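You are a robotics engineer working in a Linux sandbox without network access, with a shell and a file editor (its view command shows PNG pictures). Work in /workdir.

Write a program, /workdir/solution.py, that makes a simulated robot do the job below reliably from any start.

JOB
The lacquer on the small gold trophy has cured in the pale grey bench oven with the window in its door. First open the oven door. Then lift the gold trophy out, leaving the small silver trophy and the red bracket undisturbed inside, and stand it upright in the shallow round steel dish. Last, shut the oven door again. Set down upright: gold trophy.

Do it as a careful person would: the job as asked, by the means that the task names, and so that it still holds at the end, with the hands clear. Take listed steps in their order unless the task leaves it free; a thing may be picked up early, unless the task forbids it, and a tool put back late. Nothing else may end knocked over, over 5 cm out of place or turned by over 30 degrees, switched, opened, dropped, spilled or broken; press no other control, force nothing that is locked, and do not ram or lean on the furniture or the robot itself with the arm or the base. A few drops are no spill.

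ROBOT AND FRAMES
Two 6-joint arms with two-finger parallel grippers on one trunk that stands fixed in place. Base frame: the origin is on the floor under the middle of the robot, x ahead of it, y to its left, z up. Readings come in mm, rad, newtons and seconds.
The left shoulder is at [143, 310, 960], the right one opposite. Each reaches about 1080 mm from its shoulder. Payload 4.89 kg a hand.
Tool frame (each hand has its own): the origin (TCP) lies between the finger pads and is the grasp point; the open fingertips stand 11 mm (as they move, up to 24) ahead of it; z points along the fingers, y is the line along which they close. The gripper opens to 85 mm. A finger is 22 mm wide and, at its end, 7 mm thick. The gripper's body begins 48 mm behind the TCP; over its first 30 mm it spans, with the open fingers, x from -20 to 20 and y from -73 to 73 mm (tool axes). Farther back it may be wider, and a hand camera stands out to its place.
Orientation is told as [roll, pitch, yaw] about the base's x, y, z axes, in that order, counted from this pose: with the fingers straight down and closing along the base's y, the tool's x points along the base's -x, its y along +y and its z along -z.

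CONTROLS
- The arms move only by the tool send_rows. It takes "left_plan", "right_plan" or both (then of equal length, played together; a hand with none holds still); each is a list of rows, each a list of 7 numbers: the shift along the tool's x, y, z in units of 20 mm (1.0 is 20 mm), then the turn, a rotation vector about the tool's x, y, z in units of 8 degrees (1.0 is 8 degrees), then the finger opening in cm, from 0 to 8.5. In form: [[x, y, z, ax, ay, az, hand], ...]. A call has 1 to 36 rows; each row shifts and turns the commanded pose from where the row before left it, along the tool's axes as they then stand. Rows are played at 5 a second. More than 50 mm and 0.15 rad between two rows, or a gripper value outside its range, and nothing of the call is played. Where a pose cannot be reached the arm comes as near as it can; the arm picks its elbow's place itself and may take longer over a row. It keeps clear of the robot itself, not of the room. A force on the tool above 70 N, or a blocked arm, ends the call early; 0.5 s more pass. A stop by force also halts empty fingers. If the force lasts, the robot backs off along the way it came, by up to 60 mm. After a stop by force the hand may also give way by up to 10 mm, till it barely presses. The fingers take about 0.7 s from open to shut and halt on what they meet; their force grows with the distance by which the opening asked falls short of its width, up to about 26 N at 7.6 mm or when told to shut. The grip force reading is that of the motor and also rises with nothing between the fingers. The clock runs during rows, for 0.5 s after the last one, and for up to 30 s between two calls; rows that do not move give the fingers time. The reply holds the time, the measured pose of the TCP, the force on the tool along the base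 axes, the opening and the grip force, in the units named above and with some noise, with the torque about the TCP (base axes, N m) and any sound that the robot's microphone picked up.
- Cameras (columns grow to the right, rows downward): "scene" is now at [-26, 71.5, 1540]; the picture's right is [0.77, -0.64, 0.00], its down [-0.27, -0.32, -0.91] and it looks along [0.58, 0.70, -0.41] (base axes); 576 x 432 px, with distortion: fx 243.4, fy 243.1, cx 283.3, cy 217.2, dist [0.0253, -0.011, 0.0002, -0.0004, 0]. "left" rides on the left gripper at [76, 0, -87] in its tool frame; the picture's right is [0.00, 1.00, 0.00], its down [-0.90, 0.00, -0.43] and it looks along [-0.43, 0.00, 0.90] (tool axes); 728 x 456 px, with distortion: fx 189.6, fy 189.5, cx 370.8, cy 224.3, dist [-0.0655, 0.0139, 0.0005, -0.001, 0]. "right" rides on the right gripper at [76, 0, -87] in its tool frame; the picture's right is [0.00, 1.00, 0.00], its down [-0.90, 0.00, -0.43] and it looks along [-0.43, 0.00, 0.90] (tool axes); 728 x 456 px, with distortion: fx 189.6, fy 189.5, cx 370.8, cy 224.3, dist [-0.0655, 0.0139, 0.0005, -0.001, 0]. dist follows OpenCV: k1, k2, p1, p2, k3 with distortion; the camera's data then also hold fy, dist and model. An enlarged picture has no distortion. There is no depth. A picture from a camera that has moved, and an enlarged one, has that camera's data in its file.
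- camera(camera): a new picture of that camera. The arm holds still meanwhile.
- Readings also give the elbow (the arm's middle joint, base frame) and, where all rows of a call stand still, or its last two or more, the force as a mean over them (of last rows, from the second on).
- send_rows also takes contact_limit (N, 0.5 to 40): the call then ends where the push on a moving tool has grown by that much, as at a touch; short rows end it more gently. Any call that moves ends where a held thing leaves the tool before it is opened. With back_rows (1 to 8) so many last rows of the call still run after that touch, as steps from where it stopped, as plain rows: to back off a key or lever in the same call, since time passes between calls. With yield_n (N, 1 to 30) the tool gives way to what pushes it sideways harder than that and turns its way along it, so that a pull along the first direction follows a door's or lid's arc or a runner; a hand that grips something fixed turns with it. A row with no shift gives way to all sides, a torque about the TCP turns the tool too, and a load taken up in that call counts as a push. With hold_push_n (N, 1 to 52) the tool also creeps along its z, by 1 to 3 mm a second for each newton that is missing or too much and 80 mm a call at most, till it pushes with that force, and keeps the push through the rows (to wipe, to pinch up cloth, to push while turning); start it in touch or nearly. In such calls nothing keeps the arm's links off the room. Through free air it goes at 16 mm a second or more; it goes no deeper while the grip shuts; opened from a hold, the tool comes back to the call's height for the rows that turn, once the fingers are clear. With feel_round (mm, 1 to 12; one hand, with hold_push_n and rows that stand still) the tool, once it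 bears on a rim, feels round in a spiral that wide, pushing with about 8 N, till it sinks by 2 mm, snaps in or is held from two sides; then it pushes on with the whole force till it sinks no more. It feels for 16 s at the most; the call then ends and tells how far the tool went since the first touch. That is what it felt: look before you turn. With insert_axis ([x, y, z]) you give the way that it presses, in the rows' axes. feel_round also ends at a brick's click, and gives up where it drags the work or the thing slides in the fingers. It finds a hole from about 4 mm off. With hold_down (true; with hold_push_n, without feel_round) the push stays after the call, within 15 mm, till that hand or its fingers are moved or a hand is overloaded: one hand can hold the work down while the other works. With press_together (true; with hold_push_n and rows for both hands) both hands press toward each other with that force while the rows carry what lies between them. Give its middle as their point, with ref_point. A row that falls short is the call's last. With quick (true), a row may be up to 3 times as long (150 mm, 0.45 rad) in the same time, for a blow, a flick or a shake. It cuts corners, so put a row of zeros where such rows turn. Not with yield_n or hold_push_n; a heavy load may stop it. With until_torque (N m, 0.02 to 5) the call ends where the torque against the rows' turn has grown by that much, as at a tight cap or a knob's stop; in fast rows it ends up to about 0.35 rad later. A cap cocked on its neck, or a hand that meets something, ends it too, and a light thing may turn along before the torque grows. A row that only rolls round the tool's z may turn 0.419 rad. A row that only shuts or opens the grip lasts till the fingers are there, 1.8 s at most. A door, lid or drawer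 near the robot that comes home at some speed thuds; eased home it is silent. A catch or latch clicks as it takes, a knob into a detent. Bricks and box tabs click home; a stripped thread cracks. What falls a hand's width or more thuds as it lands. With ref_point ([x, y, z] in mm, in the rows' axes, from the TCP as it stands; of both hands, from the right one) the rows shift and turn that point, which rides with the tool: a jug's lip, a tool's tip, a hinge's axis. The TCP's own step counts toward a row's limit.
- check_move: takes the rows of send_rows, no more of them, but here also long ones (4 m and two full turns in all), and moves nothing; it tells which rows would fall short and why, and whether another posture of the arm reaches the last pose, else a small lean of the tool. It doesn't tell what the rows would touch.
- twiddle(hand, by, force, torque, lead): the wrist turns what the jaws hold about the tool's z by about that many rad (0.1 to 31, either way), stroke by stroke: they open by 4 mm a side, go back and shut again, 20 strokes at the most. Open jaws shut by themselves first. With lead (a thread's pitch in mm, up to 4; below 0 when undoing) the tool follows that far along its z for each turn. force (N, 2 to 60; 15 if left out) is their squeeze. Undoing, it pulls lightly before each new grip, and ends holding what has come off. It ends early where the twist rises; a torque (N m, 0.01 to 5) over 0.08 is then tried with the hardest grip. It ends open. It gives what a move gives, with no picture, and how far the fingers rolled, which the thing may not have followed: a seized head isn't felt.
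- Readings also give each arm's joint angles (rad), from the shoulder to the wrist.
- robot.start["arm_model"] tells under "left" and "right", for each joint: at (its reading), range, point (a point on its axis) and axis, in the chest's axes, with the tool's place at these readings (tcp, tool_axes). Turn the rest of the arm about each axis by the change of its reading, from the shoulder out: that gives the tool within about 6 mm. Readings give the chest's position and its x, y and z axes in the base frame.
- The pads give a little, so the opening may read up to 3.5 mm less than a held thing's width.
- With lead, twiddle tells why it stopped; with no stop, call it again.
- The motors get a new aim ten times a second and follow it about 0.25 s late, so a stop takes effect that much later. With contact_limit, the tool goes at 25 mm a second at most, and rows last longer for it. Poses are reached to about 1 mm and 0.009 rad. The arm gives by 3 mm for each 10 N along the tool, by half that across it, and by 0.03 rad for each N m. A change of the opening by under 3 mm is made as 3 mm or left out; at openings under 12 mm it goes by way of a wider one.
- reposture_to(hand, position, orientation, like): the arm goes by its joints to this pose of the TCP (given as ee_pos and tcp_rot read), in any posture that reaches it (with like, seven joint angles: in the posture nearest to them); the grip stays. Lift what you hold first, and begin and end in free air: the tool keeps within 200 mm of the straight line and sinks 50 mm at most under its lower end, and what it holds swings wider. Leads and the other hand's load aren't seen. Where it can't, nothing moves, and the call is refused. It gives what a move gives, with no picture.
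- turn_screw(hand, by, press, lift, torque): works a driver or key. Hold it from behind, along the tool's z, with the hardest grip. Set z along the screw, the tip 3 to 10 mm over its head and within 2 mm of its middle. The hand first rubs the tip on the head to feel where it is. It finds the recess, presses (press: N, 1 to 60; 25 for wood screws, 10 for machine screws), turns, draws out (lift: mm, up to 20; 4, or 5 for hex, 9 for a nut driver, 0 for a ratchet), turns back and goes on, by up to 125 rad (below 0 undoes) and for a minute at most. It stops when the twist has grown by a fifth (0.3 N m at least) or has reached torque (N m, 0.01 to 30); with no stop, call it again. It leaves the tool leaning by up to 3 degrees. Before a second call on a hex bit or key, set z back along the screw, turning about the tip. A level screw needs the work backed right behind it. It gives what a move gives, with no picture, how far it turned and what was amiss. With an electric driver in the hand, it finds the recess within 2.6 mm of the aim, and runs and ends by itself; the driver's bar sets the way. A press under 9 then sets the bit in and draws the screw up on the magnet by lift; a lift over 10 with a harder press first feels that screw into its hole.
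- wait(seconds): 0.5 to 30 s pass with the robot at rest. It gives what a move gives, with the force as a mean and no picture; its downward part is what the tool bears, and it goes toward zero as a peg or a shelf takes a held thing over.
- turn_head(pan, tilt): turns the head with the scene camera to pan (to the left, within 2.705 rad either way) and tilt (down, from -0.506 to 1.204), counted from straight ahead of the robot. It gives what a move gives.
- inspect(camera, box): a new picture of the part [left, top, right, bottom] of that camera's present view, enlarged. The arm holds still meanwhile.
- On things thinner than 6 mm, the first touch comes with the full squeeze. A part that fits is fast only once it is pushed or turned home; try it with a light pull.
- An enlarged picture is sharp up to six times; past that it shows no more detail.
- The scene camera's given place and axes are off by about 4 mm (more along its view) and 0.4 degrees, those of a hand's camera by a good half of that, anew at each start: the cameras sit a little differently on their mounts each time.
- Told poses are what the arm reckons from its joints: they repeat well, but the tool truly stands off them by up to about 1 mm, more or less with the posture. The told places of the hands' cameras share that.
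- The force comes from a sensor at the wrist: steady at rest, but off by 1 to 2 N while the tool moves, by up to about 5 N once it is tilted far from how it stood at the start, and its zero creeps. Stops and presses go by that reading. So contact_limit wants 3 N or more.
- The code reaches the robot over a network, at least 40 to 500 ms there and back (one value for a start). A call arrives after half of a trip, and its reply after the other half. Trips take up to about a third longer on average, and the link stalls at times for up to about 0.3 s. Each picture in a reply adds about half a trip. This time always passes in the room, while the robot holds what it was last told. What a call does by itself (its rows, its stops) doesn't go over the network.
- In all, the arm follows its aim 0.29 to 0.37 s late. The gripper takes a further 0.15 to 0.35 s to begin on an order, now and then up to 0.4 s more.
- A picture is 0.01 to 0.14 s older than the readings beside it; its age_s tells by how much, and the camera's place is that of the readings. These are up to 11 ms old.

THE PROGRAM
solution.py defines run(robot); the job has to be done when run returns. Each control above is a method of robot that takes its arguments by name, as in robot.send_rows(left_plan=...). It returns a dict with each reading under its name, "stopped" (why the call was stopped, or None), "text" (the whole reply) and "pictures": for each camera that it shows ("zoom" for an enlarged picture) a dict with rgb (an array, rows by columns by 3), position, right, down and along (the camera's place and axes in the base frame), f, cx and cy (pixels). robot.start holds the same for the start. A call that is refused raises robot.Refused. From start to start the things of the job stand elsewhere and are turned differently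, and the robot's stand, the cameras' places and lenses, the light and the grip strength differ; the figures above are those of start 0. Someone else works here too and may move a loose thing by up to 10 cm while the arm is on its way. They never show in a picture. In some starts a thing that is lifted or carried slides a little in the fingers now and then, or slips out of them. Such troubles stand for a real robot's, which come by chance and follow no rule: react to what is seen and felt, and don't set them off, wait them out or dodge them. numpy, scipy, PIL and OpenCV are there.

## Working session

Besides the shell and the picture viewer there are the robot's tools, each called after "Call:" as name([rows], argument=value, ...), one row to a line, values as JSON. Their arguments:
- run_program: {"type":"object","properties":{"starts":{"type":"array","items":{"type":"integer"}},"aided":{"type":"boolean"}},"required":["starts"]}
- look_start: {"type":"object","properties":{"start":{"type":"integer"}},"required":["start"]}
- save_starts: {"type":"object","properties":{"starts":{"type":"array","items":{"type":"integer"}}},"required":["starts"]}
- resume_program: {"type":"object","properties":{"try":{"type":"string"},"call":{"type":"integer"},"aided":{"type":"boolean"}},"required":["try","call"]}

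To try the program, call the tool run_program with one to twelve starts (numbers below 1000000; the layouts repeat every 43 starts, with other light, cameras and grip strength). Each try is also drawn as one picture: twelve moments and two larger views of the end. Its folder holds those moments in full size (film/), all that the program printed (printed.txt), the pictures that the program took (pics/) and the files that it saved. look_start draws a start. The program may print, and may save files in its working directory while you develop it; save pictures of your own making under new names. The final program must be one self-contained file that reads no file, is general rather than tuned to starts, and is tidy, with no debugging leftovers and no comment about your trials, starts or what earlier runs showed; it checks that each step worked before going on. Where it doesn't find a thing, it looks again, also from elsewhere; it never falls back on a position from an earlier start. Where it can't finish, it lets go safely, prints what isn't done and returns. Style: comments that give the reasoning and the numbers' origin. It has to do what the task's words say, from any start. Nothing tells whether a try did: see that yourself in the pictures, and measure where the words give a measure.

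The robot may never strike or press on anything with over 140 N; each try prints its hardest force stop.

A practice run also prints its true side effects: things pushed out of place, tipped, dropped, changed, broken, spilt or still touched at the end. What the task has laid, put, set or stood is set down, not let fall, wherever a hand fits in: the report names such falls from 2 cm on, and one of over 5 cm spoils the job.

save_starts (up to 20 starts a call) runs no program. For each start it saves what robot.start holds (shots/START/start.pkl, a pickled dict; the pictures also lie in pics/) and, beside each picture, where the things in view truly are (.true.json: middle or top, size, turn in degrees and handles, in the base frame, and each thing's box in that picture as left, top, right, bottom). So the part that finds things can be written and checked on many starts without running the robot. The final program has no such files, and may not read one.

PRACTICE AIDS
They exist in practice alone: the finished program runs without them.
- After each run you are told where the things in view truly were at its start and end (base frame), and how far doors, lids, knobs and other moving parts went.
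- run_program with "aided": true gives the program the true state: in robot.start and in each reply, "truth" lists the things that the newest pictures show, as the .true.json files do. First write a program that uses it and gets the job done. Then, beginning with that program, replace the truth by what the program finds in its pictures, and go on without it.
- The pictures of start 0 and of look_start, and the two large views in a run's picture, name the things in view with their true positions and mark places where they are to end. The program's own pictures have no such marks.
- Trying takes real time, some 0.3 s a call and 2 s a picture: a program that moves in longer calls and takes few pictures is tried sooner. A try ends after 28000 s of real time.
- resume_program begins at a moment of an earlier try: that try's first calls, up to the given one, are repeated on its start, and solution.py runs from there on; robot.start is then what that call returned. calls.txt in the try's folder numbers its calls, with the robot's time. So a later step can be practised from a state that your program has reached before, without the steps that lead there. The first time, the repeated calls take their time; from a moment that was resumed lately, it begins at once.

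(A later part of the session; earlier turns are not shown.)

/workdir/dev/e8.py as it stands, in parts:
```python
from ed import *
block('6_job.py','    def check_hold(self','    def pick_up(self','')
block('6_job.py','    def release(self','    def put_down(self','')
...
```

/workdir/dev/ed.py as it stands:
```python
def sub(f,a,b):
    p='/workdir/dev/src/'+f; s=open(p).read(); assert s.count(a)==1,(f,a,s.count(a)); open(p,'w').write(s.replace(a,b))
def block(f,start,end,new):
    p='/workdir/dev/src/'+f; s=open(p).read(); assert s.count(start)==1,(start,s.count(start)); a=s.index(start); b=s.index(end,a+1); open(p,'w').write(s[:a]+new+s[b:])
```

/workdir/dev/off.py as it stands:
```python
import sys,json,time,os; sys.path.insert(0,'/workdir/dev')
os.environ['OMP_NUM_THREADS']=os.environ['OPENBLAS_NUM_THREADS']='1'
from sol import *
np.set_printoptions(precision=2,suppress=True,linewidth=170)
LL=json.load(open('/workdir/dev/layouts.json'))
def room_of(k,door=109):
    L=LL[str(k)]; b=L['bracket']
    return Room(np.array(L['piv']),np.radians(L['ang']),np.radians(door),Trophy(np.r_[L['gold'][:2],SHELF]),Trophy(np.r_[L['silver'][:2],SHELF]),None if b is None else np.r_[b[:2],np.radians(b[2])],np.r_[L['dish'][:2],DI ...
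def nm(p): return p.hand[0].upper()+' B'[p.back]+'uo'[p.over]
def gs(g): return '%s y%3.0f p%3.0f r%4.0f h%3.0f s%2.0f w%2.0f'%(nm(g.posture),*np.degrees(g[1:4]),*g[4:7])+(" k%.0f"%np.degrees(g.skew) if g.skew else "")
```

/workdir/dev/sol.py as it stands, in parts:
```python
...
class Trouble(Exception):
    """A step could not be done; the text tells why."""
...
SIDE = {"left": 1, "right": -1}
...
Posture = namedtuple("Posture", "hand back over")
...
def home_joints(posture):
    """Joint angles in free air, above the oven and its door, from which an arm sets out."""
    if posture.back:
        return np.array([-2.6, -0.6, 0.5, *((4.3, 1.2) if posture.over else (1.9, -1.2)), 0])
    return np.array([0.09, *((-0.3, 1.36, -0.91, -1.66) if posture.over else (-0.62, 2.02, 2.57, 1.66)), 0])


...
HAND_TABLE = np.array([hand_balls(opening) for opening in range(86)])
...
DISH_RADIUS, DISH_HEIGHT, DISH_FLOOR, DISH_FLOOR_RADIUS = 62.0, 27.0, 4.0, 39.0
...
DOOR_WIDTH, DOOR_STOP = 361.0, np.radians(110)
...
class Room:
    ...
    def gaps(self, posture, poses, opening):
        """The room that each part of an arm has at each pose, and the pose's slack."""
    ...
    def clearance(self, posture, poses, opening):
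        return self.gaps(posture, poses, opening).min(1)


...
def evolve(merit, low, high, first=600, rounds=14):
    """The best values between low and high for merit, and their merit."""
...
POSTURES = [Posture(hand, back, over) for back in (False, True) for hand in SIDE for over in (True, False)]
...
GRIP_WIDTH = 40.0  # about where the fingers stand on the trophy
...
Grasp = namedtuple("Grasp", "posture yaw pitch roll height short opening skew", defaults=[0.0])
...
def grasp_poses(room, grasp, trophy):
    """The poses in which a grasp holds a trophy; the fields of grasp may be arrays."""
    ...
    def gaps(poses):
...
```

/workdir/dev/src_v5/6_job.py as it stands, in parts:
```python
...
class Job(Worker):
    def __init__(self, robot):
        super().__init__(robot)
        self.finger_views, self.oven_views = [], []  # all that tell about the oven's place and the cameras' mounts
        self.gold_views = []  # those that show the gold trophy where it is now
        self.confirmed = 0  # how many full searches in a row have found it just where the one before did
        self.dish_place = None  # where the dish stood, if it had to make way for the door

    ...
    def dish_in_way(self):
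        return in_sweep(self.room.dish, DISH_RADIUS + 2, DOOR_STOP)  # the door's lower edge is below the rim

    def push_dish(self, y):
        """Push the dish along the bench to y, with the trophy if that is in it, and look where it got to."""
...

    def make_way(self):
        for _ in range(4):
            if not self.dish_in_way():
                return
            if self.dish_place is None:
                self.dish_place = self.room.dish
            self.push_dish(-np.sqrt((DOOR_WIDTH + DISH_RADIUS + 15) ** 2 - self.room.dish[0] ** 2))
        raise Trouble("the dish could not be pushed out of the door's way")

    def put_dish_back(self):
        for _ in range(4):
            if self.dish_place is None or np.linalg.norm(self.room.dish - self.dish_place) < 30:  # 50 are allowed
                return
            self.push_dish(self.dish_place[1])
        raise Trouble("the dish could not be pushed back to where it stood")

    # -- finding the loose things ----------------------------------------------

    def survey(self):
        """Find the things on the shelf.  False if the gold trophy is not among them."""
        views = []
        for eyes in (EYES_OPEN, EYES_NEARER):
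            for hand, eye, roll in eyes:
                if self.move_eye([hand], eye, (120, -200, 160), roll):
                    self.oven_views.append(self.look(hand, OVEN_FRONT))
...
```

```bash
cd /workdir/dev; sed -n 75,206p src/1_kin.py
```

```text
# ---------------------------------------------------------------------------
# Kinematics.  Lengths and ranges are those of robot.start["arm_model"].
# ---------------------------------------------------------------------------

SIDE = {"left": 1, "right": -1}
OTHER = {"left": "right", "right": "left"}
UPPER_ARM, FOREARM, WRIST_1, WRIST_2, WRIST_3 = 425.0, 392.0, 127.0, 100.0, 242.0
WRIST_OFFSET = 134.0  # the wrist passes the first joint's axis at this distance
JOINT_RANGE = np.array([[-2.967, 2.967], [-1.658, 1.955], [0.035, 2.862],
                        [-1.152, 4.765], [-2.967, 2.967], [-3.054, 3.054]])
FULL_REACH = 816.5  # upper arm and forearm with the elbow at its end
FULL_FOLD = 2.5  # with the elbow bent further, the wrist can meet the upper arm
TOOL_DOWN = np.diag([-1.0, 1.0, -1.0])  # the tool's axes at orientation [0, 0, 0]

# back: the arm leans backward over its shoulder, which puts its bulky first
# wrist joint on the other side of the hand.  over: the wrist stands above a
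# level hand, not below it.
Posture = namedtuple("Posture", "hand back over")


def arm_base(hand):
    return np.array([60.0, 420.0 * SIDE[hand], 960.0])


def home_joints(posture):
    """Joint angles in free air, above the oven and its door, from which an arm sets out."""
    if posture.back:
        return np.array([-2.6, -0.6, 0.5, *((4.3, 1.2) if posture.over else (1.9, -1.2)), 0])
    return np.array([0.09, *((-0.3, 1.36, -0.91, -1.66) if posture.over else (-0.62, 2.02, 2.57, 1.66)), 0])


def tool_axes(posture, poses):
    """The tool's axes for poses [x, y, z, yaw, pitch, roll].

    The fingers point along yaw and downward by pitch.  At roll 0 the camera is
    on the side of the wrist, which is the middle of the last joint's range.
    """
    yaw, pitch = poses[..., 3], poses[..., 4]
    roll = poses[..., 5:6] + (0.0 if posture.over else np.pi)
    cy, sy, cp, sp = np.cos(yaw), np.sin(yaw), np.cos(pitch), np.sin(pitch)
    ahead = np.stack([cy * cp, sy * cp, -sp], -1)
    top = np.stack([cy * sp, sy * sp, cp], -1)
    right = np.stack([sy, -cy, 0 * sy], -1)
    cr, sr = np.cos(roll), np.sin(roll)
    return np.stack([cr * top + sr * right, cr * right - sr * top, ahead], -1)


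def axes_from_orientation(orientation):
    return Rotation.from_euler("xyz", orientation).as_matrix() @ TOOL_DOWN


def orientation_from_axes(axes):
    with warnings.catch_warnings():  # a level tool is in gimbal lock; any solution will do
        warnings.simplefilter("ignore")
        return Rotation.from_matrix(axes @ TOOL_DOWN).as_euler("xyz")


# shoulder, elbow, wrist1, wrist2: joint centres.  out: the axis of the arm's
# parallel joints, from wrist2 toward wrist1.  neck: from wrist2 toward the tool.
Links = namedtuple("Links", "shoulder elbow wrist1 wrist2 out neck")


def forward(hand, joints):
    """The tool's position and axes, and the links, for six joint angles."""
    side, (q0, q1, q2, q3, q4, q5) = SIDE[hand], joints
    ahead, left, _ = turn_z(-side * q0).T
    out, base = side * left, arm_base(hand)
    elbow = base + (WRIST_1 - WRIST_OFFSET) * out + UPPER_ARM * (np.sin(q1) * ahead + np.cos(q1) * UP)
    wrist1 = elbow + FOREARM * (np.sin(q1 + q2) * ahead + np.cos(q1 + q2) * UP)
    neck = np.cos(q1 + q2 - q3) * ahead - np.sin(q1 + q2 - q3) * UP
    z = -out * np.cos(q4) - np.cross(neck, left) * np.sin(q4)
    x = Rotation.from_rotvec(-side * z * q5).apply(-neck)
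    links = Links(base, elbow, wrist1, wrist1 - WRIST_1 * out, out, neck)
    return links.wrist2 + WRIST_2 * neck + WRIST_3 * z, np.c_[x, np.cross(z, x), z], links


def inverse(posture, poses):
    """Joint angles and links for many poses, and their slack in mm.

    The slack is negative where a pose is out of reach, beyond a joint's range
    or so near a singularity that the joints would have to race.
    """
    side, base = SIDE[posture.hand], arm_base(posture.hand)
    x, _, z = np.moveaxis(tool_axes(posture, poses * [1, 1, 1, 1, 1, 0]), -1, 0)
    wrist3 = poses[:, :3] - WRIST_3 * z - base
    radius = np.hypot(wrist3[:, 0], wrist3[:, 1])
    skew = np.arcsin(np.minimum(WRIST_OFFSET / radius, 1))
    heading = wrap(np.arctan2(wrist3[:, 1], wrist3[:, 0]) + side * (np.pi - skew if posture.back else skew))
    ahead = np.c_[np.cos(heading), np.sin(heading), 0 * heading]
    left = np.c_[-ahead[:, 1], ahead[:, 0], 0 * heading]
    out = side * left
    q4 = np.arccos(np.clip(-dot(z, out), -0.9999, 0.9999)) * (1 if posture.over == posture.back else -1)
    neck = np.cross(z, left) / np.sin(q4)[:, None]
    wrist2 = wrist3 - WRIST_2 * neck
    reach = np.hypot(dot(wrist2, ahead), wrist2[:, 2])
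    q2 = np.arccos(np.clip((reach ** 2 - UPPER_ARM ** 2 - FOREARM ** 2) / (2 * UPPER_ARM * FOREARM), -1, 1))
    q1 = (np.arctan2(dot(wrist2, ahead), wrist2[:, 2])
          - np.arctan2(FOREARM * np.sin(q2), UPPER_ARM + FOREARM * np.cos(q2)))
    # Counted from home: what lies beyond the gap in this joint's range cannot be reached from there.
    q3 = wrap(q1 + q2 - np.arctan2(-neck[:, 2], dot(neck, ahead)), home_joints(posture)[3])
    q5 = np.arctan2(side * dot(np.cross(neck, x), z), -dot(neck, x)) - side * poses[:, 5]
    joints = np.c_[-side * heading, q1, q2, q3, q4, q5]

    # These limits are known exactly, so little slack is worth much room: 1 mm of
    # reach as much as 5 mm.  The reach also stands for the stretched elbow's range.
    spare = np.minimum(joints - JOINT_RANGE[:, 0], JOINT_RANGE[:, 1] - joints)
    spare[:, 2] = FULL_FOLD - q2
    slack = np.c_[5 * (FULL_REACH - reach), radius - WRIST_OFFSET - 10,
                  300 * spare, 200 * (np.abs(np.sin(q4)) - 0.15)]
    elbow = (base + (WRIST_1 - WRIST_OFFSET) * out
             + UPPER_ARM * (np.sin(q1)[:, None] * ahead + np.cos(q1)[:, None] * UP))
    return joints, Links(base, elbow, base + wrist2 + WRIST_1 * out, base + wrist2, out, neck), slack


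def poses_of(posture, positions, axes, near=(0.0, 1.2)):
    """The inverse of tool_axes, for many poses.

    A hand may tip on past straight down, so there are two pairs of yaw and pitch
    to choose from; the one closer to near is taken.  The roll is the one that
    the last joint's range allows.
    """
    x, _, ahead = np.moveaxis(axes, -1, 0)
    yaw, pitch = np.arctan2(ahead[:, 1], ahead[:, 0]), -np.arcsin(np.clip(ahead[:, 2], -1, 1))
    pairs = np.array([np.c_[wrap(yaw, near[0]), pitch], np.c_[wrap(yaw + np.pi, near[0]), np.pi - pitch]])
    poses = np.c_[positions, pairs[np.abs(pairs - near).sum(-1).argmin(0), range(len(x))], np.zeros(len(x))]
    top, right, _ = np.moveaxis(tool_axes(posture, poses), -1, 0)
    poses[:, 5] = wrap(np.arctan2(dot(x, right), dot(x, top)), SIDE[posture.hand] * inverse(posture, poses)[0][:, 5])
    return poses
```

```bash
cd /workdir/dev; cat > r1.py <<'EOF'
from off import *
k=int(sys.argv[1]); span=float(sys.argv[2])
room=room_of(k); room.parked={h:home_joints(Posture(h,False,False)) for h in SIDE}
print(room.gold.foot,room.silver.foot,room.bracket)
em=replace(room,gold=None)
for posture in POSTURES:
  for mid in (0,np.pi,-np.pi):
    def merit(v):
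        g=Grasp(posture,*v.T); P=grasp_poses(room,g,room.gold)
        c=np.minimum(room.clearance(posture,P,g.opening),em.clearance(posture,P,GRIP_WIDTH))
        return 20*np.minimum(c-1,0)-g.short
    v,w=max((evolve(merit,[-1.35,-.6,mid-span,15,-4,40],[1.35,.8,mid+span,112,70,85],1500,40) for _ in range(3)),key=lambda p:p[1])
    if w<-50: continue
    g=Grasp(posture,*v); P=grasp_poses(room,g,room.gold); G=room.gaps(posture,P,g.opening)[0]
    print(gs(g),'w%.1f'%w,[(int(i),round(float(G[i]),1)) for i in np.argsort(G)[:6]],flush=True)
EOF
ulimit -v 1400000; (python3 r1.py 36 0.3 > r1a.txt & python3 r1.py 36 1.2 > r1b.txt; wait); cat r1a.txt r1b.txt; python3 -c "
from off import *
print(len(HAND_TABLE[0])); H=HAND_TABLE[42]
for i,b in enumerate(H): print(i,b,end='; ')"
```

```text
[ 247. -303.   96.] [ 151. -290.   96.] [ 153.   -116.      0.21]
RBu y-24 p 14 r -17 h 97 s31 w41 w-30.8 [(0, 1.0), (21, 1.1), (39, 1.2), (2, 2.0), (1, 2.1), (68, 2.6)]
[ 247. -303.   96.] [ 151. -290.   96.] [ 153.   -116.      0.21]
RBu y-25 p 14 r -34 h 97 s30 w48 w-30.3 [(21, 1.1), (0, 1.3), (40, 1.5), (68, 2.2), (145, 2.4), (1, 2.6)]
RBu y-26 p 16 r 135 h 89 s33 w46 w-33.4 [(41, 1.1), (2, 1.5), (3, 1.9), (68, 2.2), (50, 2.5), (44, 3.5)]
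78
0 [ 7.5  24.5  17.23  4.5 ]; 1 [  7.5  -24.5   17.23   4.5 ]; 2 [-7.5  24.5  17.23  4.5 ]; 3 [ -7.5  -24.5   17.23   4.5 ]; 4 [ 5.5  26.5   9.73  6.  ]; 5 [  5.5  -26.5    9.73   6.  ]; 6 [-5.5  26.5   9.73  6.  ]; 7 [ -5.5  -26.5    9.73   6.  ]; 8 [ 4.5  27.8  -0.27  7.  ]; 9 [  4.5  -27.8   -0.27   7.  ]; 10 [-4.5  27.8  -0.27  7.  ]; 11 [ -4.5  -27.8   -0.27   7.  ]; 12 [  4.5   28.   -10.27   7.  ]; 13 [  4.5  -28.   -10.27   7.  ]; 14 [ -4.5   28.   -10.27   7.  ]; 15 [ -4.5  -28.   -10.27   7.  ]; 16 [  6.    37.   -20.27   8.  ]; 17 [  6.   -37.   -20.27   8.  ]; 18 [ -6.    37.   -20.27   8.  ]; 19 [ -6.   -37.   -20.27   8.  ]; 20 [  6.    46.   -29.27   8.  ]; 21 [  6.   -46.   -29.27   8.  ]; 22 [ -6.    46.   -29.27   8.  ]; 23 [ -6.   -46.   -29.27   8.  ]; 24 [  6.    51.28 -44.48   7.  ]; 25 [  6.   -51.28 -44.48   7.  ]; 26 [ -6.    51.28 -44.48   7.  ]; 27 [ -6.   -51.28 -44.48   7.  ]; 28 [  6.    56.72 -60.14   7.  ]; 29 [  6.   -56.72 -60.14   7.  ]; 30 [ -6.    56.72 -60.14   7.  ]; 31 [ -6.   -56.72 -60.14   7.  ]; 32 [  6.    62.   -75.35   7.  ]; 33 [  6.   -62.   -75.35   7.  ]; 34 [ -6.    62.   -75.35   7.  ]; 35 [ -6.   -62.   -75.35   7.  ]; 36 [  0.    23.   -33.27  15.  ]; 37 [  0.   -23.   -33.27  15.  ]; 38 [  0.    18.5  -51.63  17.5 ]; 39 [  0.   -18.5  -51.63  17.5 ]; 40 [  0.   15.  -72.   19.5]; 41 [  0.  -15.  -72.   19.5]; 42 [  0.   26.  -90.   19.5]; 43 [  0.  -26.  -90.   19.5]; 44 [-41.   5. -96.  13.]; 45 [-41.  -5. -96.  13.]; 46 [ -41.    5. -111.   13.]; 47 [ -41.   -5. -111.   13.]; 48 [ 78.   5. -90.  10.]; 49 [ 78.  -5. -90.  10.]; 50 [  89.    5. -106.   10.]; 51 [  89.   -5. -106.   10.]; 52 [  74.    5. -111.   10.]; 53 [  74.   -5. -111.   10.]; 54 [  44.    0. -112.   13.]; 55 [  60.    0. -106.   13.]; 56 [  24.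    0. -108.   14.]; 57 [  16.97   16.97 -108.     14.  ]; 58 [   0.   24. -108.   14.]; 59 [ -16.97   16.97 -108.     14.  ]; 60 [ -24.    0. -108.   14.]; 61 [ -16.97  -16.97 -108.     14.  ]; 62 [  -0.  -24. -108.   14.]; 63 [  16.97  -16.97 -108.     14.  ]; 64 [   0.     0.  -130.    38.5]; 65 [   0.     0.  -152.    38.5]; 66 [   0.     0.  -174.    38.5]; 67 [   0.     0.  -200.    41.5]; 68 [   0.     0.  -228.    41.5]; 69 [   0.     0.  -256.    41.5]; 70 [  25.    0. -284.   17.]; 71 [  17.68   17.68 -284.     17.  ]; 72 [   0.   25. -284.   17.]; 73 [ -17.68   17.68 -284.     17.  ]; 74 [ -25.    0. -284.   17.]; 75 [ -17.68  -17.68 -284.     17.  ]; 76 [  -0.  -25. -284.   17.]; 77 [  17.68  -17.68 -284.     17.  ]; 
```

```bash
cd /workdir/dev; cat > e.py <<'EOF'
from ed import *
sub('6_job.py','self.dish_place = None  # where the dish stood, if it had to make way for the door','self.dish_place = None  # where the dish belongs, should it have to make way for the door')
block('6_job.py','    def make_way(self):','    # -- finding the loose things','''    def note_dish_place(self):
        """Pushes keep the dish on a line along the bench.  If it has left that, someone else gave it a new place."""
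        if self.dish_place is None or abs(self.room.dish[0] - self.dish_place[0]) > 20:
            self.dish_place = self.room.dish

    def make_way(self):
        for _ in range(4):
            self.note_dish_place()
            if not self.dish_in_way():
                return
            self.push_dish(-np.sqrt((DOOR_WIDTH + DISH_RADIUS + 15) ** 2 - self.room.dish[0] ** 2))
        raise Trouble("the dish could not be pushed out of the door's way")

    def put_dish_back(self):
        for _ in range(4):
            self.note_dish_place()
            if np.linalg.norm(self.room.dish - self.dish_place) < 30:  # 50 are allowed
                return
            self.push_dish(self.dish_place[1])
        raise Trouble("the dish could not be pushed back to where it stood")

''')
EOF
cat ed.py; for s in 057_start103 058_start116 059_start122; do echo $s; awk '{printf "%s:%s:%s ", $1,$2,substr($4,1,4)}' ../runs/$s/calls.txt | cut -c1-1300; echo; ls ../runs/$s/pics/*zoom.png | xargs -n1 basename | cut -c1-3 | tr '\n' ' '; echo; done; for d in ../runs/*start36 ../runs/*start79 ../runs/*start1068; do echo $d; cat $d/printed.txt 2>/dev/null | tail -3 | cut -c1-150; done
```

```text
def sub(f,a,b):
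    p='/workdir/dev/src/'+f; s=open(p).read(); assert s.count(a)==1,(f,a,s.count(a)); open(p,'w').write(s.replace(a,b))
def block(f,start,end,new):
    p='/workdir/dev/src/'+f; s=open(p).read(); assert s.count(start)==1,(start,s.count(start)); a=s.index(start); b=s.index(end,a+1); open(p,'w').write(s[:a]+new+s[b:])
057_start103
1:3.8:send 2:4.7:repo 3:8.7:send 4:9.7:repo 5:9.8:insp 6:9.9:insp 7:10.0:insp 8:10.8:insp 9:16.4:send 10:16.5:insp 11:23.1:send 12:23.2:insp 13:26.3:send 14:26.4:insp 15:30.1:send 16:37.2:send 17:37.3:insp 18:39.4:send 19:41.5:send 20:64.0:send 21:67.5:send 22:69.4:send 23:79.1:send 24:79.2:insp 25:83.0:send 26:83.1:insp 27:83.2:insp 28:90.5:send 29:90.6:insp 30:90.8:insp 31:94.2:send 32:98.3:send 33:98.4:insp 34:98.6:insp 35:105.6:send 36:105.7:insp 37:105.8:insp 38:111.1:send 39:111.2:insp 40:117.7:insp 41:128.4:send 42:132.5:send 43:132.6:insp 44:132.8:insp 45:135.9:send 46:135.9:insp 47:139.8:send 48:139.9:insp 49:140.0:insp 50:147.0:send 51:147.1:insp 52:147.2:insp 53:150.7:send 54:155.1:send 55:155.1:insp 56:155.3:insp 57:162.3:send 58:162.4:insp 59:162.6:insp 60:167.8:send 61:167.9:insp 62:176.1:insp 63:185.1:send 64:189.0:send 65:189.1:insp 66:189.3:insp 67:192.2:send 68:192.2:insp 69:194.6:send 70:194.7:insp 71:197.3:send 72:200.2:send 73:201.6:send 74:207.8:send 75:213.2:send 76:213.2:insp 77:213.4:insp 78:217.0:send 79:217.1:insp 80:217.2:insp 81:219.0:wait 82:223.1:send 83:224.4:send 84:225.5:wait 85:227.1:send 86:228.5:send 87:230.5:send 88:233.3:send 89:233.4:insp 90:239.1:send 91:240.1:repo 92:240.1:insp 93:244.1:send 94:254.1:send 95:254.2:insp 96:256.3:send 97:27

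006 007 008 009 012 015 017 022 032 034 035 038 039 043 044 047 048 050 052 057 058 061 063 064 067 068 072 073 075 076 079 080 084 085 087 089 097 098 100 101 112 115 119 129 
058_start116
1:3.7:send 2:4.6:repo 3:8.5:send 4:9.4:repo 5:9.5:insp 6:9.7:insp 7:9.8:insp 8:10.6:insp 9:15.3:send 10:15.4:insp 11:22.3:send 12:22.4:insp 13:25.9:send 14:26.0:insp 15:29.6:send 16:37.9:send 17:38.0:insp 18:39.8:send 19:41.9:send 20:65.0:send 21:67.7:send 22:69.4:send 23:77.8:send 24:77.9:insp 25:82.3:send 26:82.3:insp 27:82.5:insp 28:90.1:send 29:90.2:insp 30:90.3:insp 31:93.7:send 32:97.7:send 33:97.8:insp 34:98.0:insp 35:105.1:send 36:105.2:insp 37:105.4:insp 38:110.1:send 39:110.2:insp 40:117.8:insp 41:144.4:send 42:149.5:send 43:149.6:insp 44:149.8:insp 45:152.5:send 46:152.6:insp 47:157.5:send 48:157.6:insp 49:157.7:insp 50:165.3:send 51:165.4:insp 52:165.5:insp 53:168.9:send 54:172.9:send 55:173.0:insp 56:173.1:insp 57:180.3:send 58:180.4:insp 59:180.5:insp 60:185.3:send 61:185.4:insp 62:191.6:insp 63:205.2:send 64:211.7:send 65:211.8:insp 66:211.9:insp 67:214.7:send 68:214.8:insp 69:218.3:send 70:218.4:insp 71:225.3:send 72:226.9:send 73:229.2:send 74:230.8:send 75:241.2:send 76:245.4:send 77:245.4:insp 78:245.6:insp 79:248.7:send 80:248.8:insp 81:248.9:insp 82:250.4:wait 83:254.3:send 84:255.6:send 85:256.7:wait 86:258.4:send 87:260.9:send 88:260.9:insp 89:266.9:send 90:267.8:repo 91:267.9:insp 92:271.8:send 93:280.3:send 94:280.4:insp 95:282.4:send 96:306.2:send 97:307

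006 007 008 009 012 015 017 022 031 033 034 037 038 042 043 046 047 049 050 055 056 059 061 062 065 066 069 070 073 074 076 077 082 083 085 088 097 098 100 101 109 112 116 124 
059_start122
1:4.0:send 2:5.0:repo 3:8.4:send 4:9.4:repo 5:9.4:insp 6:9.5:insp 7:9.6:insp 8:10.3:insp 9:15.4:send 10:15.4:insp 11:22.4:send 12:22.4:insp 13:26.4:send 14:26.4:insp 15:29.9:send 16:38.1:send 17:38.2:insp 18:40.2:send 19:42.4:send 20:65.4:send 21:68.1:send 22:70.3:send 23:79.0:send 24:79.1:insp 25:83.8:send 26:83.9:insp 27:84.0:insp 28:91.2:send 29:91.3:insp 30:91.4:insp 31:95.0:send 32:98.8:send 33:98.9:insp 34:99.0:insp 35:106.2:send 36:106.2:insp 37:106.3:insp 38:110.9:send 39:110.9:insp 40:117.8:insp 41:149.6:repo 42:151.4:repo 43:153.1:repo 44:154.8:repo 45:156.6:repo 46:158.3:repo 47:160.1:repo 48:162.8:repo 49:165.3:repo 50:167.5:send 51:175.5:send 52:175.6:insp 53:175.8:insp 54:182.3:send 55:185.0:repo 56:187.5:repo 57:189.2:repo 58:190.9:repo 59:192.6:repo 60:194.3:repo 61:196.1:repo 62:197.9:repo 63:199.6:repo 64:204.1:send 65:204.2:insp 66:204.3:insp 67:211.7:send 68:211.8:insp 69:211.9:insp 70:215.2:send 71:219.1:send 72:219.2:insp 73:219.3:insp 74:226.8:send 75:226.8:insp 76:227.0:insp 77:231.7:send 78:231.8:insp 79:237.8:insp 80:269.6:repo 81:271.4:repo 82:273.1:repo 83:274.9:repo 84:276.7:repo 85:278.4:repo 86:280.2:repo 87:282.8:repo 88:285.3:repo 89:286.6:send 90:294.7:send 91:294.7:insp 92:294.9:insp 93:300.6:send 94:300.6:insp 95:308.1:send 96:308.2:insp 97:317

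006 007 008 009 012 015 017 022 031 033 034 038 039 043 044 047 048 050 051 067 068 083 084 086 087 091 092 095 096 098 099 113 114 117 119 143 144 146 147 150 151 154 155 157 158 161 162 164 165 168 169 172 173 175 176 180 188 
../runs/039_start36
NOT DONE: standing the gold trophy in the dish, because no hand can reach the gold trophy without disturbing something.
../runs/045_start36
Looking again: the fingers did not close on the gold trophy.
NOT DONE: standing the gold trophy in the dish, because no hand can reach the gold trophy without disturbing something.
../runs/045_start79
NOT DONE: standing the gold trophy in the dish, because no hand can reach the gold trophy without disturbing something.
../runs/*start1068
```

```bash
cd /workdir; cmp solution.py dev/final_v6.py && echo same; wc -l solution.py; cat dev/e.py; python3 -m py_compile solution.py && echo compiled; awk 'length>120' solution.py | wc -l
```

```text
same
2294 solution.py
from ed import *
sub('6_job.py','self.dish_place = None  # where the dish stood, if it had to make way for the door','self.dish_place = None  # where the dish belongs, should it have to make way for the door')
block('6_job.py','    def make_way(self):','    # -- finding the loose things','''    def note_dish_place(self):
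        """Pushes keep the dish on a line along the bench.  If it has left that, someone else gave it a new place."""
        if self.dish_place is None or abs(self.room.dish[0] - self.dish_place[0]) > 20:
            self.dish_place = self.room.dish

    def make_way(self):
        for _ in range(4):
            self.note_dish_place()
            if not self.dish_in_way():
                return
            self.push_dish(-np.sqrt((DOOR_WIDTH + DISH_RADIUS + 15) ** 2 - self.room.dish[0] ** 2))
        raise Trouble("the dish could not be pushed out of the door's way")

    def put_dish_back(self):
        for _ in range(4):
            self.note_dish_place()
            if np.linalg.norm(self.room.dish - self.dish_place) < 30:  # 50 are allowed
                return
            self.push_dish(self.dish_place[1])
        raise Trouble("the dish could not be pushed back to where it stood")

''')
compiled
0
```

```bash
cd /workdir; cat dev/src/6_job.py | head -330
```

```text
# ---------------------------------------------------------------------------
# The job
# ---------------------------------------------------------------------------

WIDE_OPEN = DOOR_STOP - np.radians(1)
AT_CATCH = 0.08  # the door's angle within which its catch pulls

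# What to enlarge, in the oven's frame; the fingers in the tool's.
OVEN_FRONT = box_corners((-10, -530, -10), (30, 20, 350))
OVEN_INSIDE = box_corners((45, -335, 85), (280, -25, 215))
DOOR_SWEEP = box_corners((-380, -380, 0), (30, 150, 340))
FINGERS = box_corners((-15, -60, -55), (15, 60, 15))

# Places for a hand's camera in the oven's frame, each with a roll.  Two views
# rolled against each other show how the camera truly sits on the hand.
EYES_SHUT = [((-330, -60, 330), 1.3), ((-300, -260, 300), -1.3)]
EYES_OPEN = [("left", (-200, -170, 240), 1.3), ("left", (-230, -60, 290), -1.3),
             ("right", (-200, -330, 280), 1.3), ("right", (-230, -210, 300), -1.3)]
EYES_NEARER = [("left", (-90, -80, 270), 0), ("right", (-90, -280, 270), 0), ("right", (-140, -180, 180), 0)]
BOTH_SIDES = [(-140, 120, 210), (-140, -120, 210)]  # from a thing on the bench


def stretch_of_bench(y, half):
    """An area, and the corners of the space above it.  Behind it stand the oven and other people's things."""
    return ((BENCH_EDGE, 220), (y - half, y + half)), box_corners((BENCH_EDGE, y - half, 0), (200, y + half, 60))


class Job(Worker):
    def __init__(self, robot):
        super().__init__(robot)
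        self.finger_views, self.oven_views = [], []  # all that tell about the oven's place and the cameras' mounts
        self.gold_views = []  # those that show the gold trophy where it is now
        self.confirmed = 0  # how many full searches in a row have found it just where the one before did
        self.dish_place = None  # where the dish stood, if it had to make way for the door

    # -- the oven ------------------------------------------------------------

    def refit_oven(self, reaches):
        return fit_oven(self.room, self.mounts, self.oven_views, self.finger_views, reaches) > 0.5

    def find_oven(self):
        for hand, arm in self.arms.items():
            position, axes = arm.measured()
            box = self.body.box_round(hand, position + FINGERS @ axes.T)
            self.finger_views.append((self.enlarge(hand, box), position, axes))
        for pan in (None, 0.0, 0.8, -0.8):
            if pan is not None:
                self.body.turn_head(pan, 0.5)
            self.room.origin, self.room.yaw = np.zeros(3), 0.0
            whole = [0, 0, *self.body.cameras["scene"].size.tolist()]
            place = spot_oven(self.behind_arms(self.enlarge("scene", whole)))
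            if place is not None:
                self.room.origin, self.room.yaw = place[:3], place[3]
                self.oven_views = [self.look("scene", OVEN_FRONT)]
                if self.refit_oven((20, 12, 7, 5)):
                    return
        raise Trouble("the oven was not found")

    def study_oven(self):
        """Measure the oven closely, with the hand that is to open it."""
        hand = self.best_swing(WIDE_OPEN).posture.hand
        for eye, roll in EYES_SHUT:
            seeing = self.move_eye([hand, OTHER[hand]], eye, (20, -255, 170), roll)
            if seeing:
                self.oven_views.append(self.look(seeing, OVEN_FRONT))
        if not self.refit_oven((14, 9, 6, 4)):
            raise Trouble("the close views do not show the oven where the head saw it")

    # -- the door ------------------------------------------------------------

    def best_swing(self, goal):
        options = swings(self.at_home(), goal)
        if not options:
            raise Trouble("the door's handle is out of reach")
        return options[0]

    def swing_door(self, swing):
        """Take the handle, swing the door as planned, let go, and look how it stands."""
        arm = self.take(swing.posture)
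        arm.grip(HANDLE_OPENING)
        self.go(arm, swing.poses[0])
        self.follow_dish([self.look("scene", round_about(self.room.dish, 160))], self.room.gold)
        if not self.dish_in_way() and 6 < arm.grip(0) < 14:  # the bar is 10 mm thick
            clicks = self.body.clicks
            path = respace(swing.poses, np.interp(swing.angles, [0.03, 0.15], [2.5, 20]))
            caught = self.room.handle_angle(path[1:, :3]) < AT_CATCH
            # The catch takes up to 40 N; elsewhere the door runs freely unless something is in its way.
            arrived = all(arm.follow(poses, None if at_catch else 30) for poses, at_catch in stretches(path, caught))
            if arrived and swing.angles[-1] == 0 and self.body.clicks == clicks:
                push = np.r_[turn_z(self.room.yaw) @ (14, 0, 0), 0, 0, 0]  # the arm gives by 3 mm for each 10 N
                arm.follow(straight(path[-1], path[-1] + push, 1)[1:], contact_limit=40)
                arm.follow(path[-1:])
            self.room.door = max(self.room.handle_angle(arm.measured()[0]), 0.0)
        arm.grip(HANDLE_OPENING)
        self.park(arm)
        self.look_at_door()

    def look_at_door(self):
        """The hand knows best where it left the door, unless the head sees that it did not stay there."""
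        box = self.body.box_round("scene", self.room.to_base(DOOR_SWEEP))
        seen = spot_door(self.behind_arms(self.enlarge("scene", box)))
        if seen is not None and abs(seen - self.room.door) > 0.025:
            self.room.door = seen

    def open_door(self):
        for _ in range(3):
            self.make_way()
            swing = self.best_swing(WIDE_OPEN)
            if swing.angles[-1] - self.room.door < 0.15:
                break
            self.swing_door(swing)
            if self.room.door > WIDE_OPEN - 0.15:
                break
        if self.room.door < 0.9:
            raise Trouble("the door did not open far enough")

    def shut_door(self):
        for _ in range(4):
            if self.room.door < 0.012:  # from 0.02 on the catch draws it home
                return
            self.make_way()
            gold = self.room.gold
            if gold is not None and not gold.on_shelf and in_sweep(gold.middle, TROPHY_HEIGHT / 2, self.room.door):
                raise Trouble("the gold trophy is in the door's way")
            self.swing_door(self.best_swing(0.0))
            if gold is None and self.room.door > AT_CATCH:
                raise Trouble("something is in the door's way, and it may be the gold trophy")
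        raise Trouble("the door did not shut")

    # -- the dish, where it stands in the door's way ---------------------------

    def dish_in_way(self):
        return in_sweep(self.room.dish, DISH_RADIUS + 2, DOOR_STOP)  # the door's lower edge is below the rim

    def push_dish(self, y):
        """Push the dish along the bench to y, with the trophy if that is in it, and look where it got to."""
        dish, loaded = self.room.dish, self.in_dish()
        shift = np.array([0, y - dish[1], 0])
        push = plan_push(self.at_home(), shift)
        if push is None:
            raise Trouble("no hand has room to push the dish")
        arm = self.take(push.posture)
        arm.grip(PUSH_OPENING)
        way = self.go(arm, push.start, until=110)
        seen = self.follow_dish([self.look(arm.hand, round_about(dish, 160))], self.room.gold)
        if seen and np.linalg.norm(self.room.dish - dish) < 12:
            start, end = np.add([push.start, push.end], np.r_[turn_z(self.room.yaw) @ (self.room.dish - dish), 0, 0, 0])
            self.go(arm, start, way)
            arm.follow(straight(start, end, 5)[1:], contact_limit=12)  # it slides at a few newtons
            shift += self.room.to_oven(arm.position) - self.room.to_oven(end[:3])  # less, if the hand was stopped
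            arm.follow(straight(arm.pose(), arm.pose() - np.r_[25 * leaning(end[3], np.pi / 2), 0, 0, 0], 10)[1:])
            self.room.dish = self.room.dish + shift
            if loaded:
                self.room.gold = Trophy(self.room.gold.foot + shift)
        if loaded:
            self.check_stood(arm)
            if not self.in_dish():
                self.move_trophy()
        else:
            self.find_dish()

    def make_way(self):
        for _ in range(4):
            if not self.dish_in_way():
                return
            if self.dish_place is None:
                self.dish_place = self.room.dish
            self.push_dish(-np.sqrt((DOOR_WIDTH + DISH_RADIUS + 15) ** 2 - self.room.dish[0] ** 2))
        raise Trouble("the dish could not be pushed out of the door's way")

    def put_dish_back(self):
        for _ in range(4):
            if self.dish_place is None or np.linalg.norm(self.room.dish - self.dish_place) < 30:  # 50 are allowed
                return
            self.push_dish(self.dish_place[1])
        raise Trouble("the dish could not be pushed back to where it stood")

    # -- finding the loose things ----------------------------------------------

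    def survey(self):
        """Find the things on the shelf.  False if the gold trophy is not among them."""
        views = []
        for eyes in (EYES_OPEN, EYES_NEARER):
            for hand, eye, roll in eyes:
                if self.move_eye([hand], eye, (120, -200, 160), roll):
                    self.oven_views.append(self.look(hand, OVEN_FRONT))
                    views.append(self.look(hand, OVEN_INSIDE))
            self.park_both()
            views.append(self.look("scene", OVEN_FRONT))
            self.oven_views.append(views[-1])
            self.refit_oven((9, 6, 4))
            gold, silver, bracket = spot_shelf(views, self.room)
            if all(thing is not None for thing in (gold, silver, bracket)):
                break
        if silver is None or bracket is None:
            raise Trouble("the silver trophy or the bracket cannot be seen, so the hand could not keep clear of it")
        self.room.silver, self.room.bracket = silver, bracket
        if gold is not None:
            self.room.gold, self.gold_views = gold, hidden_by(silver, views)
        return gold is not None

    def search_bench(self, y):
        """Look for the gold trophy on the bench round y, roughly and then closely.  False if it is not there."""
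        area, corners = stretch_of_bench(y, 200)
        clear = replace(self.room, gold=None, dish=None)
        views = self.look_round(corners, [(-170, 110, 300), (-170, -110, 300)])
        guess, plainness = spot_gold(views, clear, area, 0)
        if plainness < FAINT:
            return False
        self.room.gold = guess
        views += self.look_round(round_about(guess.middle, 80), BOTH_SIDES)
        gold, plainness = spot_gold(views, clear, guess.middle[:2, None] + (-60, 61), 0)
        if gold.stands:  # on the bench, or a little higher in the dish
            gold, plainness = fit_trophy(views, gold, (6, 6, 5), 0)
        self.room.gold, self.gold_views = gold, views
        return plainness > PLAIN

    def find_gold(self):
        """Find the gold trophy anew, beginning where it was last."""
        last = self.room.gold
        searches = [self.survey] + [partial(self.search_bench, y) for y in (-180, -520, -860)]
        if last is not None and not last.on_shelf:
            searches.insert(0, partial(self.search_bench, last.middle[1]))
        if not any(search() for search in searches):
            self.room.gold = None
            raise Trouble("the gold trophy is neither in the oven nor on the bench")

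    def find_dish(self):
        for offsets in ([], [(-200, 0, 380)]):
            for y in (-600, 0, -1150):  # beside the oven, before it, and farther along
                area, corners = stretch_of_bench(y, 330)
                dish = spot_dish(hidden_by(self.room.gold, self.look_round(corners, offsets)), area)
                if dish is not None:
                    self.room.dish = dish
                    return
        raise Trouble("the steel dish was not found")

    def follow_dish(self, views, trophy):
        """Note the dish's place anew if these views show it; someone may have moved it by up to 100 mm."""
        dish = spot_dish(hidden_by(trophy, views), self.room.dish[:2, None] + (-125, 125))
        if dish is not None:
            self.room.dish = dish
        return dish is not None

    # -- moving the trophy -------------------------------------------------------

    def check_others(self, arm):
        """Before the hand enters the oven: are the things that it is to pass still where they were?"""
        silver, bracket = self.room.silver, self.room.bracket
        views = hidden_by(self.room.gold, [self.look(arm.hand, OVEN_INSIDE)])
        moved = is_gone(views, silver, golden=False) or bracket_is_gone(*hidden_by(silver, views), bracket)
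        if moved and not self.confirmed:
            raise Trouble("the silver trophy or the bracket is no longer where it was")

    def check_gold(self, arm):
        """Look at the trophy from the approaching hand; better its place, or find that it was moved."""
        gold = self.room.gold
        views = hidden_by(self.room.silver, [self.look(arm.hand, round_about(gold.middle, 110))])
        scope = gold.play * [(12, 12, 3), (0.1, 0.1, 0.1)]
        seen, plainness = fit_trophy(views, gold, *scope)
        if plainness > PLAIN:
            # One view tells well where across the picture it is, and less well how far.
            shift, sight = seen.middle - gold.middle, unit(gold.middle - views[0].eye)
            moved = np.linalg.norm(np.cross(shift, sight)) > 5 or abs(shift @ sight) > 10
        elif is_gone(views, gold):
            moved = True
        else:  # its place is hidden, but it may show somewhere else
            seen, plainness = spot_gold(views, replace(self.room, gold=None, dish=None),
                                        gold.middle[:2, None] + (-140, 140), SHELF * gold.on_shelf)
            moved = plainness > PLAIN and np.linalg.norm(seen.middle - gold.middle) > 15
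        if not moved:
            self.gold_views += views
            self.room.gold, _ = fit_trophy(self.gold_views, gold, *(scope / 3))
        elif not self.confirmed:  # one view does not outweigh two full searches
            raise Trouble("the gold trophy is no longer where it was")

    def pick_up(self, arm, plan):
        """Go to the grasp in stages, looking again after each, and lift the trophy."""
        arm.grip(plan.grasp.opening)
        way = plan.way_in
        for distance in (230, 120, 55, 0):
            way = self.go(arm, grasp_poses(self.room, plan.grasp, self.room.gold)[0], way, distance)
            if distance == 230 and self.room.gold.on_shelf:
                self.check_others(arm)
            if distance:
                self.check_gold(arm)
        if not LEAST_GRIP < arm.grip(0) < 52:
            arm.grip(plan.grasp.opening)
            raise Trouble("the fingers did not close on the gold trophy")
        arm.taken = arm.hold = plan.grasp._replace(opening=arm.width())
        self.drive(arm, straight(arm.pose(), raised(self.now(), arm.hold, arm.pose(), self.room.gold.on_shelf), 3))
        if not self.room.gold.stands:
            self.check_hold(arm)

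    def carry(self, arm, place, way):
        """Bring the trophy just above a place, looking on the way.  Returns the place, for the dish may move."""
        to_dish = place.foot is self.room.dish
        for distance in (140, 0, 0, 0):
            aim, room = set_down_pose(self.now(), arm.hold, place)
            if room < LEAST_ROOM:
                raise Trouble("the hand cannot put the trophy there as it holds it now")
            way = self.go(arm, raised(self.now(), arm.hold, aim, place.on_shelf), way, distance)
            if to_dish or not distance:
                views = self.check_hold(arm, round_about(place.foot, 150 * to_dish))
                if to_dish and self.follow_dish(views, self.held(arm)):
                    place = Trophy(self.room.dish)
            if not distance and lengths(set_down_pose(self.now(), arm.hold, place)[0] - aim) < 15:
                break
        return place

    def lower(self, arm, end, depth):
        """Go down to a pose and on by up to depth, till something bears the trophy.  False if nothing does."""
        hanging = arm.lifting_force()
        near, deepest = end + [0, 0, 8, 0, 0, 0], end - [0, 0, depth, 0, 0, 0]
        path = np.r_[straight(arm.pose(), near, 5), straight(near, deepest, 1 + depth / 100)]
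        rooms = replace(self.now(), gold=None).gaps(arm.posture, path, GRIP_WIDTH)[:, FINGER_BALLS:].min(1)
        path = path[np.minimum.accumulate(rooms) > min(LEAST_ROOM, rooms[0] - 1)]  # only the fingers may touch
        # The force is up to 2 N off while the tool moves, so the lightest stop may be a false
        # one.  It counts if most of the trophy's 2.3 N are off the hand; else a firmer touch tells.
        if not self.follow(arm, path[1:], contact_limit=3) and arm.lifting_force() - hanging > 1.5:
            return True
        return not self.follow(arm, path[path[:, 2] < arm.position[2]], contact_limit=5)

    def put_down(self, arm, place, way=None):
        """Carry the trophy to a place, set it down by touch, and let go."""
        for _ in range(3):
            place, way = self.carry(arm, place, way), None
            hover, end = arm.pose(), set_down_pose(self.now(), arm.hold, place)[0]
```

```bash
cd /workdir; sed -n '330,600p' dev/src/6_job.py; wc -l dev/src/*.py; ls dev | head -100
```

```text
            hover, end = arm.pose(), set_down_pose(self.now(), arm.hold, place)[0]
            # A touch that comes much too early is one on the dish's rim.
            if self.lower(arm, end, depth=16) and (arm.position[2] - end[2] < 14 or place.foot is not self.room.dish):
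                held = self.held(arm)
                return self.release(arm, Trophy(held.foot) if place.stands else held)
            self.follow(arm, straight(arm.pose(), hover, 8)[1:])
        raise Trouble("the trophy does not come to rest where it should")

    def put_aside(self, arm):
        """Be rid of the trophy without dropping it: in a free place near by, or failing that right below."""
        self.check_hold(arm)
        places = [place for place in free_places(self.now()) if set_down_pose(self.now(), arm.hold, place)[1] > 4]
        foot = self.held(arm).foot
        for place in sorted(places, key=lambda place: np.linalg.norm(place.foot - foot))[:3]:
            if arm.hold:
                with suppress(Trouble):
                    self.put_down(arm, place)
        if arm.hold:
            self.lower(arm, arm.pose() - [0, 0, 10, 0, 0, 0], depth=max(self.held(arm).foot[2], 0) + 10)
            held = self.held(arm)
            self.release(arm, Trophy(held.foot) if held.axis[2] > 0.97 else held)

    def let_go(self):
        for arm in self.arms.values():
            if arm.hold:
                self.put_aside(arm)

    def check_stood(self, arm):
        """Draw the hand back and look whether the trophy is as it was put, and where the dish is."""
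        gold, home = self.room.gold, home_pose(arm.posture)
        points = round_about(gold.middle, 100)
        way = self.go(arm, home, until=np.linalg.norm(home[:3] - arm.position) - 110)
        views = [self.look(arm.hand, points)]
        self.go(arm, home, way)
        self.park(arm)
        views.append(self.look("scene", points))
        seen, plainness = fit_trophy(views, gold, (14, 14, 5), 0.4)
        if gold.on_shelf or not gold.stands or plainness < PLAIN or seen.axis[2] < 0.985:
            self.find_gold()
        else:
            self.room.gold, self.gold_views = fit_trophy(views, Trophy(seen.foot), (5, 5, 3), 0)[0], views
        if not gold.on_shelf and not self.follow_dish(views, self.room.gold):
            self.find_dish()

    def in_dish(self):
        """Whether the gold trophy stands on the dish's floor with all of its block."""
        gold = self.room.gold
        return gold is not None and gold.stands and np.linalg.norm(gold.foot - self.room.dish) < DISH_FLOOR_RADIUS - 13

    def move_trophy(self):
        self.find_gold()
        self.find_dish()
        for _ in range(20):
            before, room = self.room.gold, self.at_home()
            # What has twice come to nothing is tried another way.
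            plan = self.confirmed > 1 and plan_fetch(room, detour=True) or plan_fetch(room)
            try:
                if plan is None:
                    raise Trouble("no hand can reach the gold trophy without disturbing something")
                arm = self.take(plan.grasp.posture)
                self.pick_up(arm, plan)
                self.put_down(arm, plan.place, plan.way_out)
                self.check_stood(arm)
            except Trouble as trouble:
                if plan is None and self.confirmed:
                    raise
                print(f"Looking again: {trouble}.")
                self.let_go()
                self.find_gold()
                self.find_dish()
            if self.in_dish():
                return
            self.confirmed = self.confirmed + 1 if np.linalg.norm(self.room.gold.middle - before.middle) < 5 else 0
        raise Trouble("too many tries went wrong")

    # -- all of it -----------------------------------------------------------

    def attempt(self, aim, *steps):
        """Do steps in turn; if one fails, tell what is not done and why."""
        try:
            for step in steps:
                step()
        except Trouble as trouble:
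            print(f"NOT DONE: {aim}, because {trouble}.")
            return False
        return True

    def run(self):
        if not self.attempt("the whole job", self.raise_arms, self.find_oven, self.study_oven, self.find_dish):
            return
        opened = self.attempt("opening the door and moving the trophy", self.open_door)
        moved = opened and self.attempt("standing the gold trophy in the dish", self.move_trophy)
        shut = self.attempt("shutting the door", self.let_go, self.shut_door)
        tidy = self.attempt("putting the dish back", self.put_dish_back)
        if self.attempt("clearing the hands", self.park_both) and moved and shut and tidy:
            print("Done: the gold trophy stands in the dish and the oven is shut.")


def run(robot):
    Job(robot).run()
   206 dev/src/1_kin.py
   254 dev/src/2_room.py
   572 dev/src/3_plan.py
   547 dev/src/4_sight.py
   286 dev/src/5_body.py
   429 dev/src/6_job.py
  2294 total
a.txt
aided.py
b.txt
b1.py
b1a.txt
b1b.txt
build.py
cam.py
chaos_drop.py
chaos_move.py
common.py
data.py
e.py
e1.py
e2.py
e3.py
e4.py
e5.py
e6.py
e7.py
e8.py
ed.py
final_v1.py
final_v2.py
final_v6.py
fits.pkl
g1.py
g10.py
g11.py
g12.py
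g13.py
g14.py
g15.py
g2.py
g3.py
g4.py
g5.py
g6.py
g7.py
g8.py
g9.py
h1.py
h10.py
h11.py
h12.py
h13.py
h2.py
h3.py
h4.py
h5.py
h6.py
h7.py
h8.py
h9.py
keep_solution.py
kin.py
layouts.json
layouts.py
lg.sh
lib0.py
logged.py
m1.py
m2.py
m3.py
mk_resume.py
model0.py
mont.py
mounts.pkl
nd.py
off.py
ortho.py
ov.py
p1.py
p2.py
p3.py
p4.py
q1.py
q2.py
q3.py
q4.py
q5.py
q6.py
q7.py
q8.py
q9.py
r1.py
r1a.txt
r1b.txt
r2.py
r3.py
r4.py
r5.py
r6.py
s1.py
s2.py
s3.py
s4.py
s5.py
s6.py
s7.py
```

```bash
cd /workdir; ls; ls -t tries 2>/dev/null | head -60
```

```text
__pycache__
dev
pics
runs
shots
solution.py
start0
```

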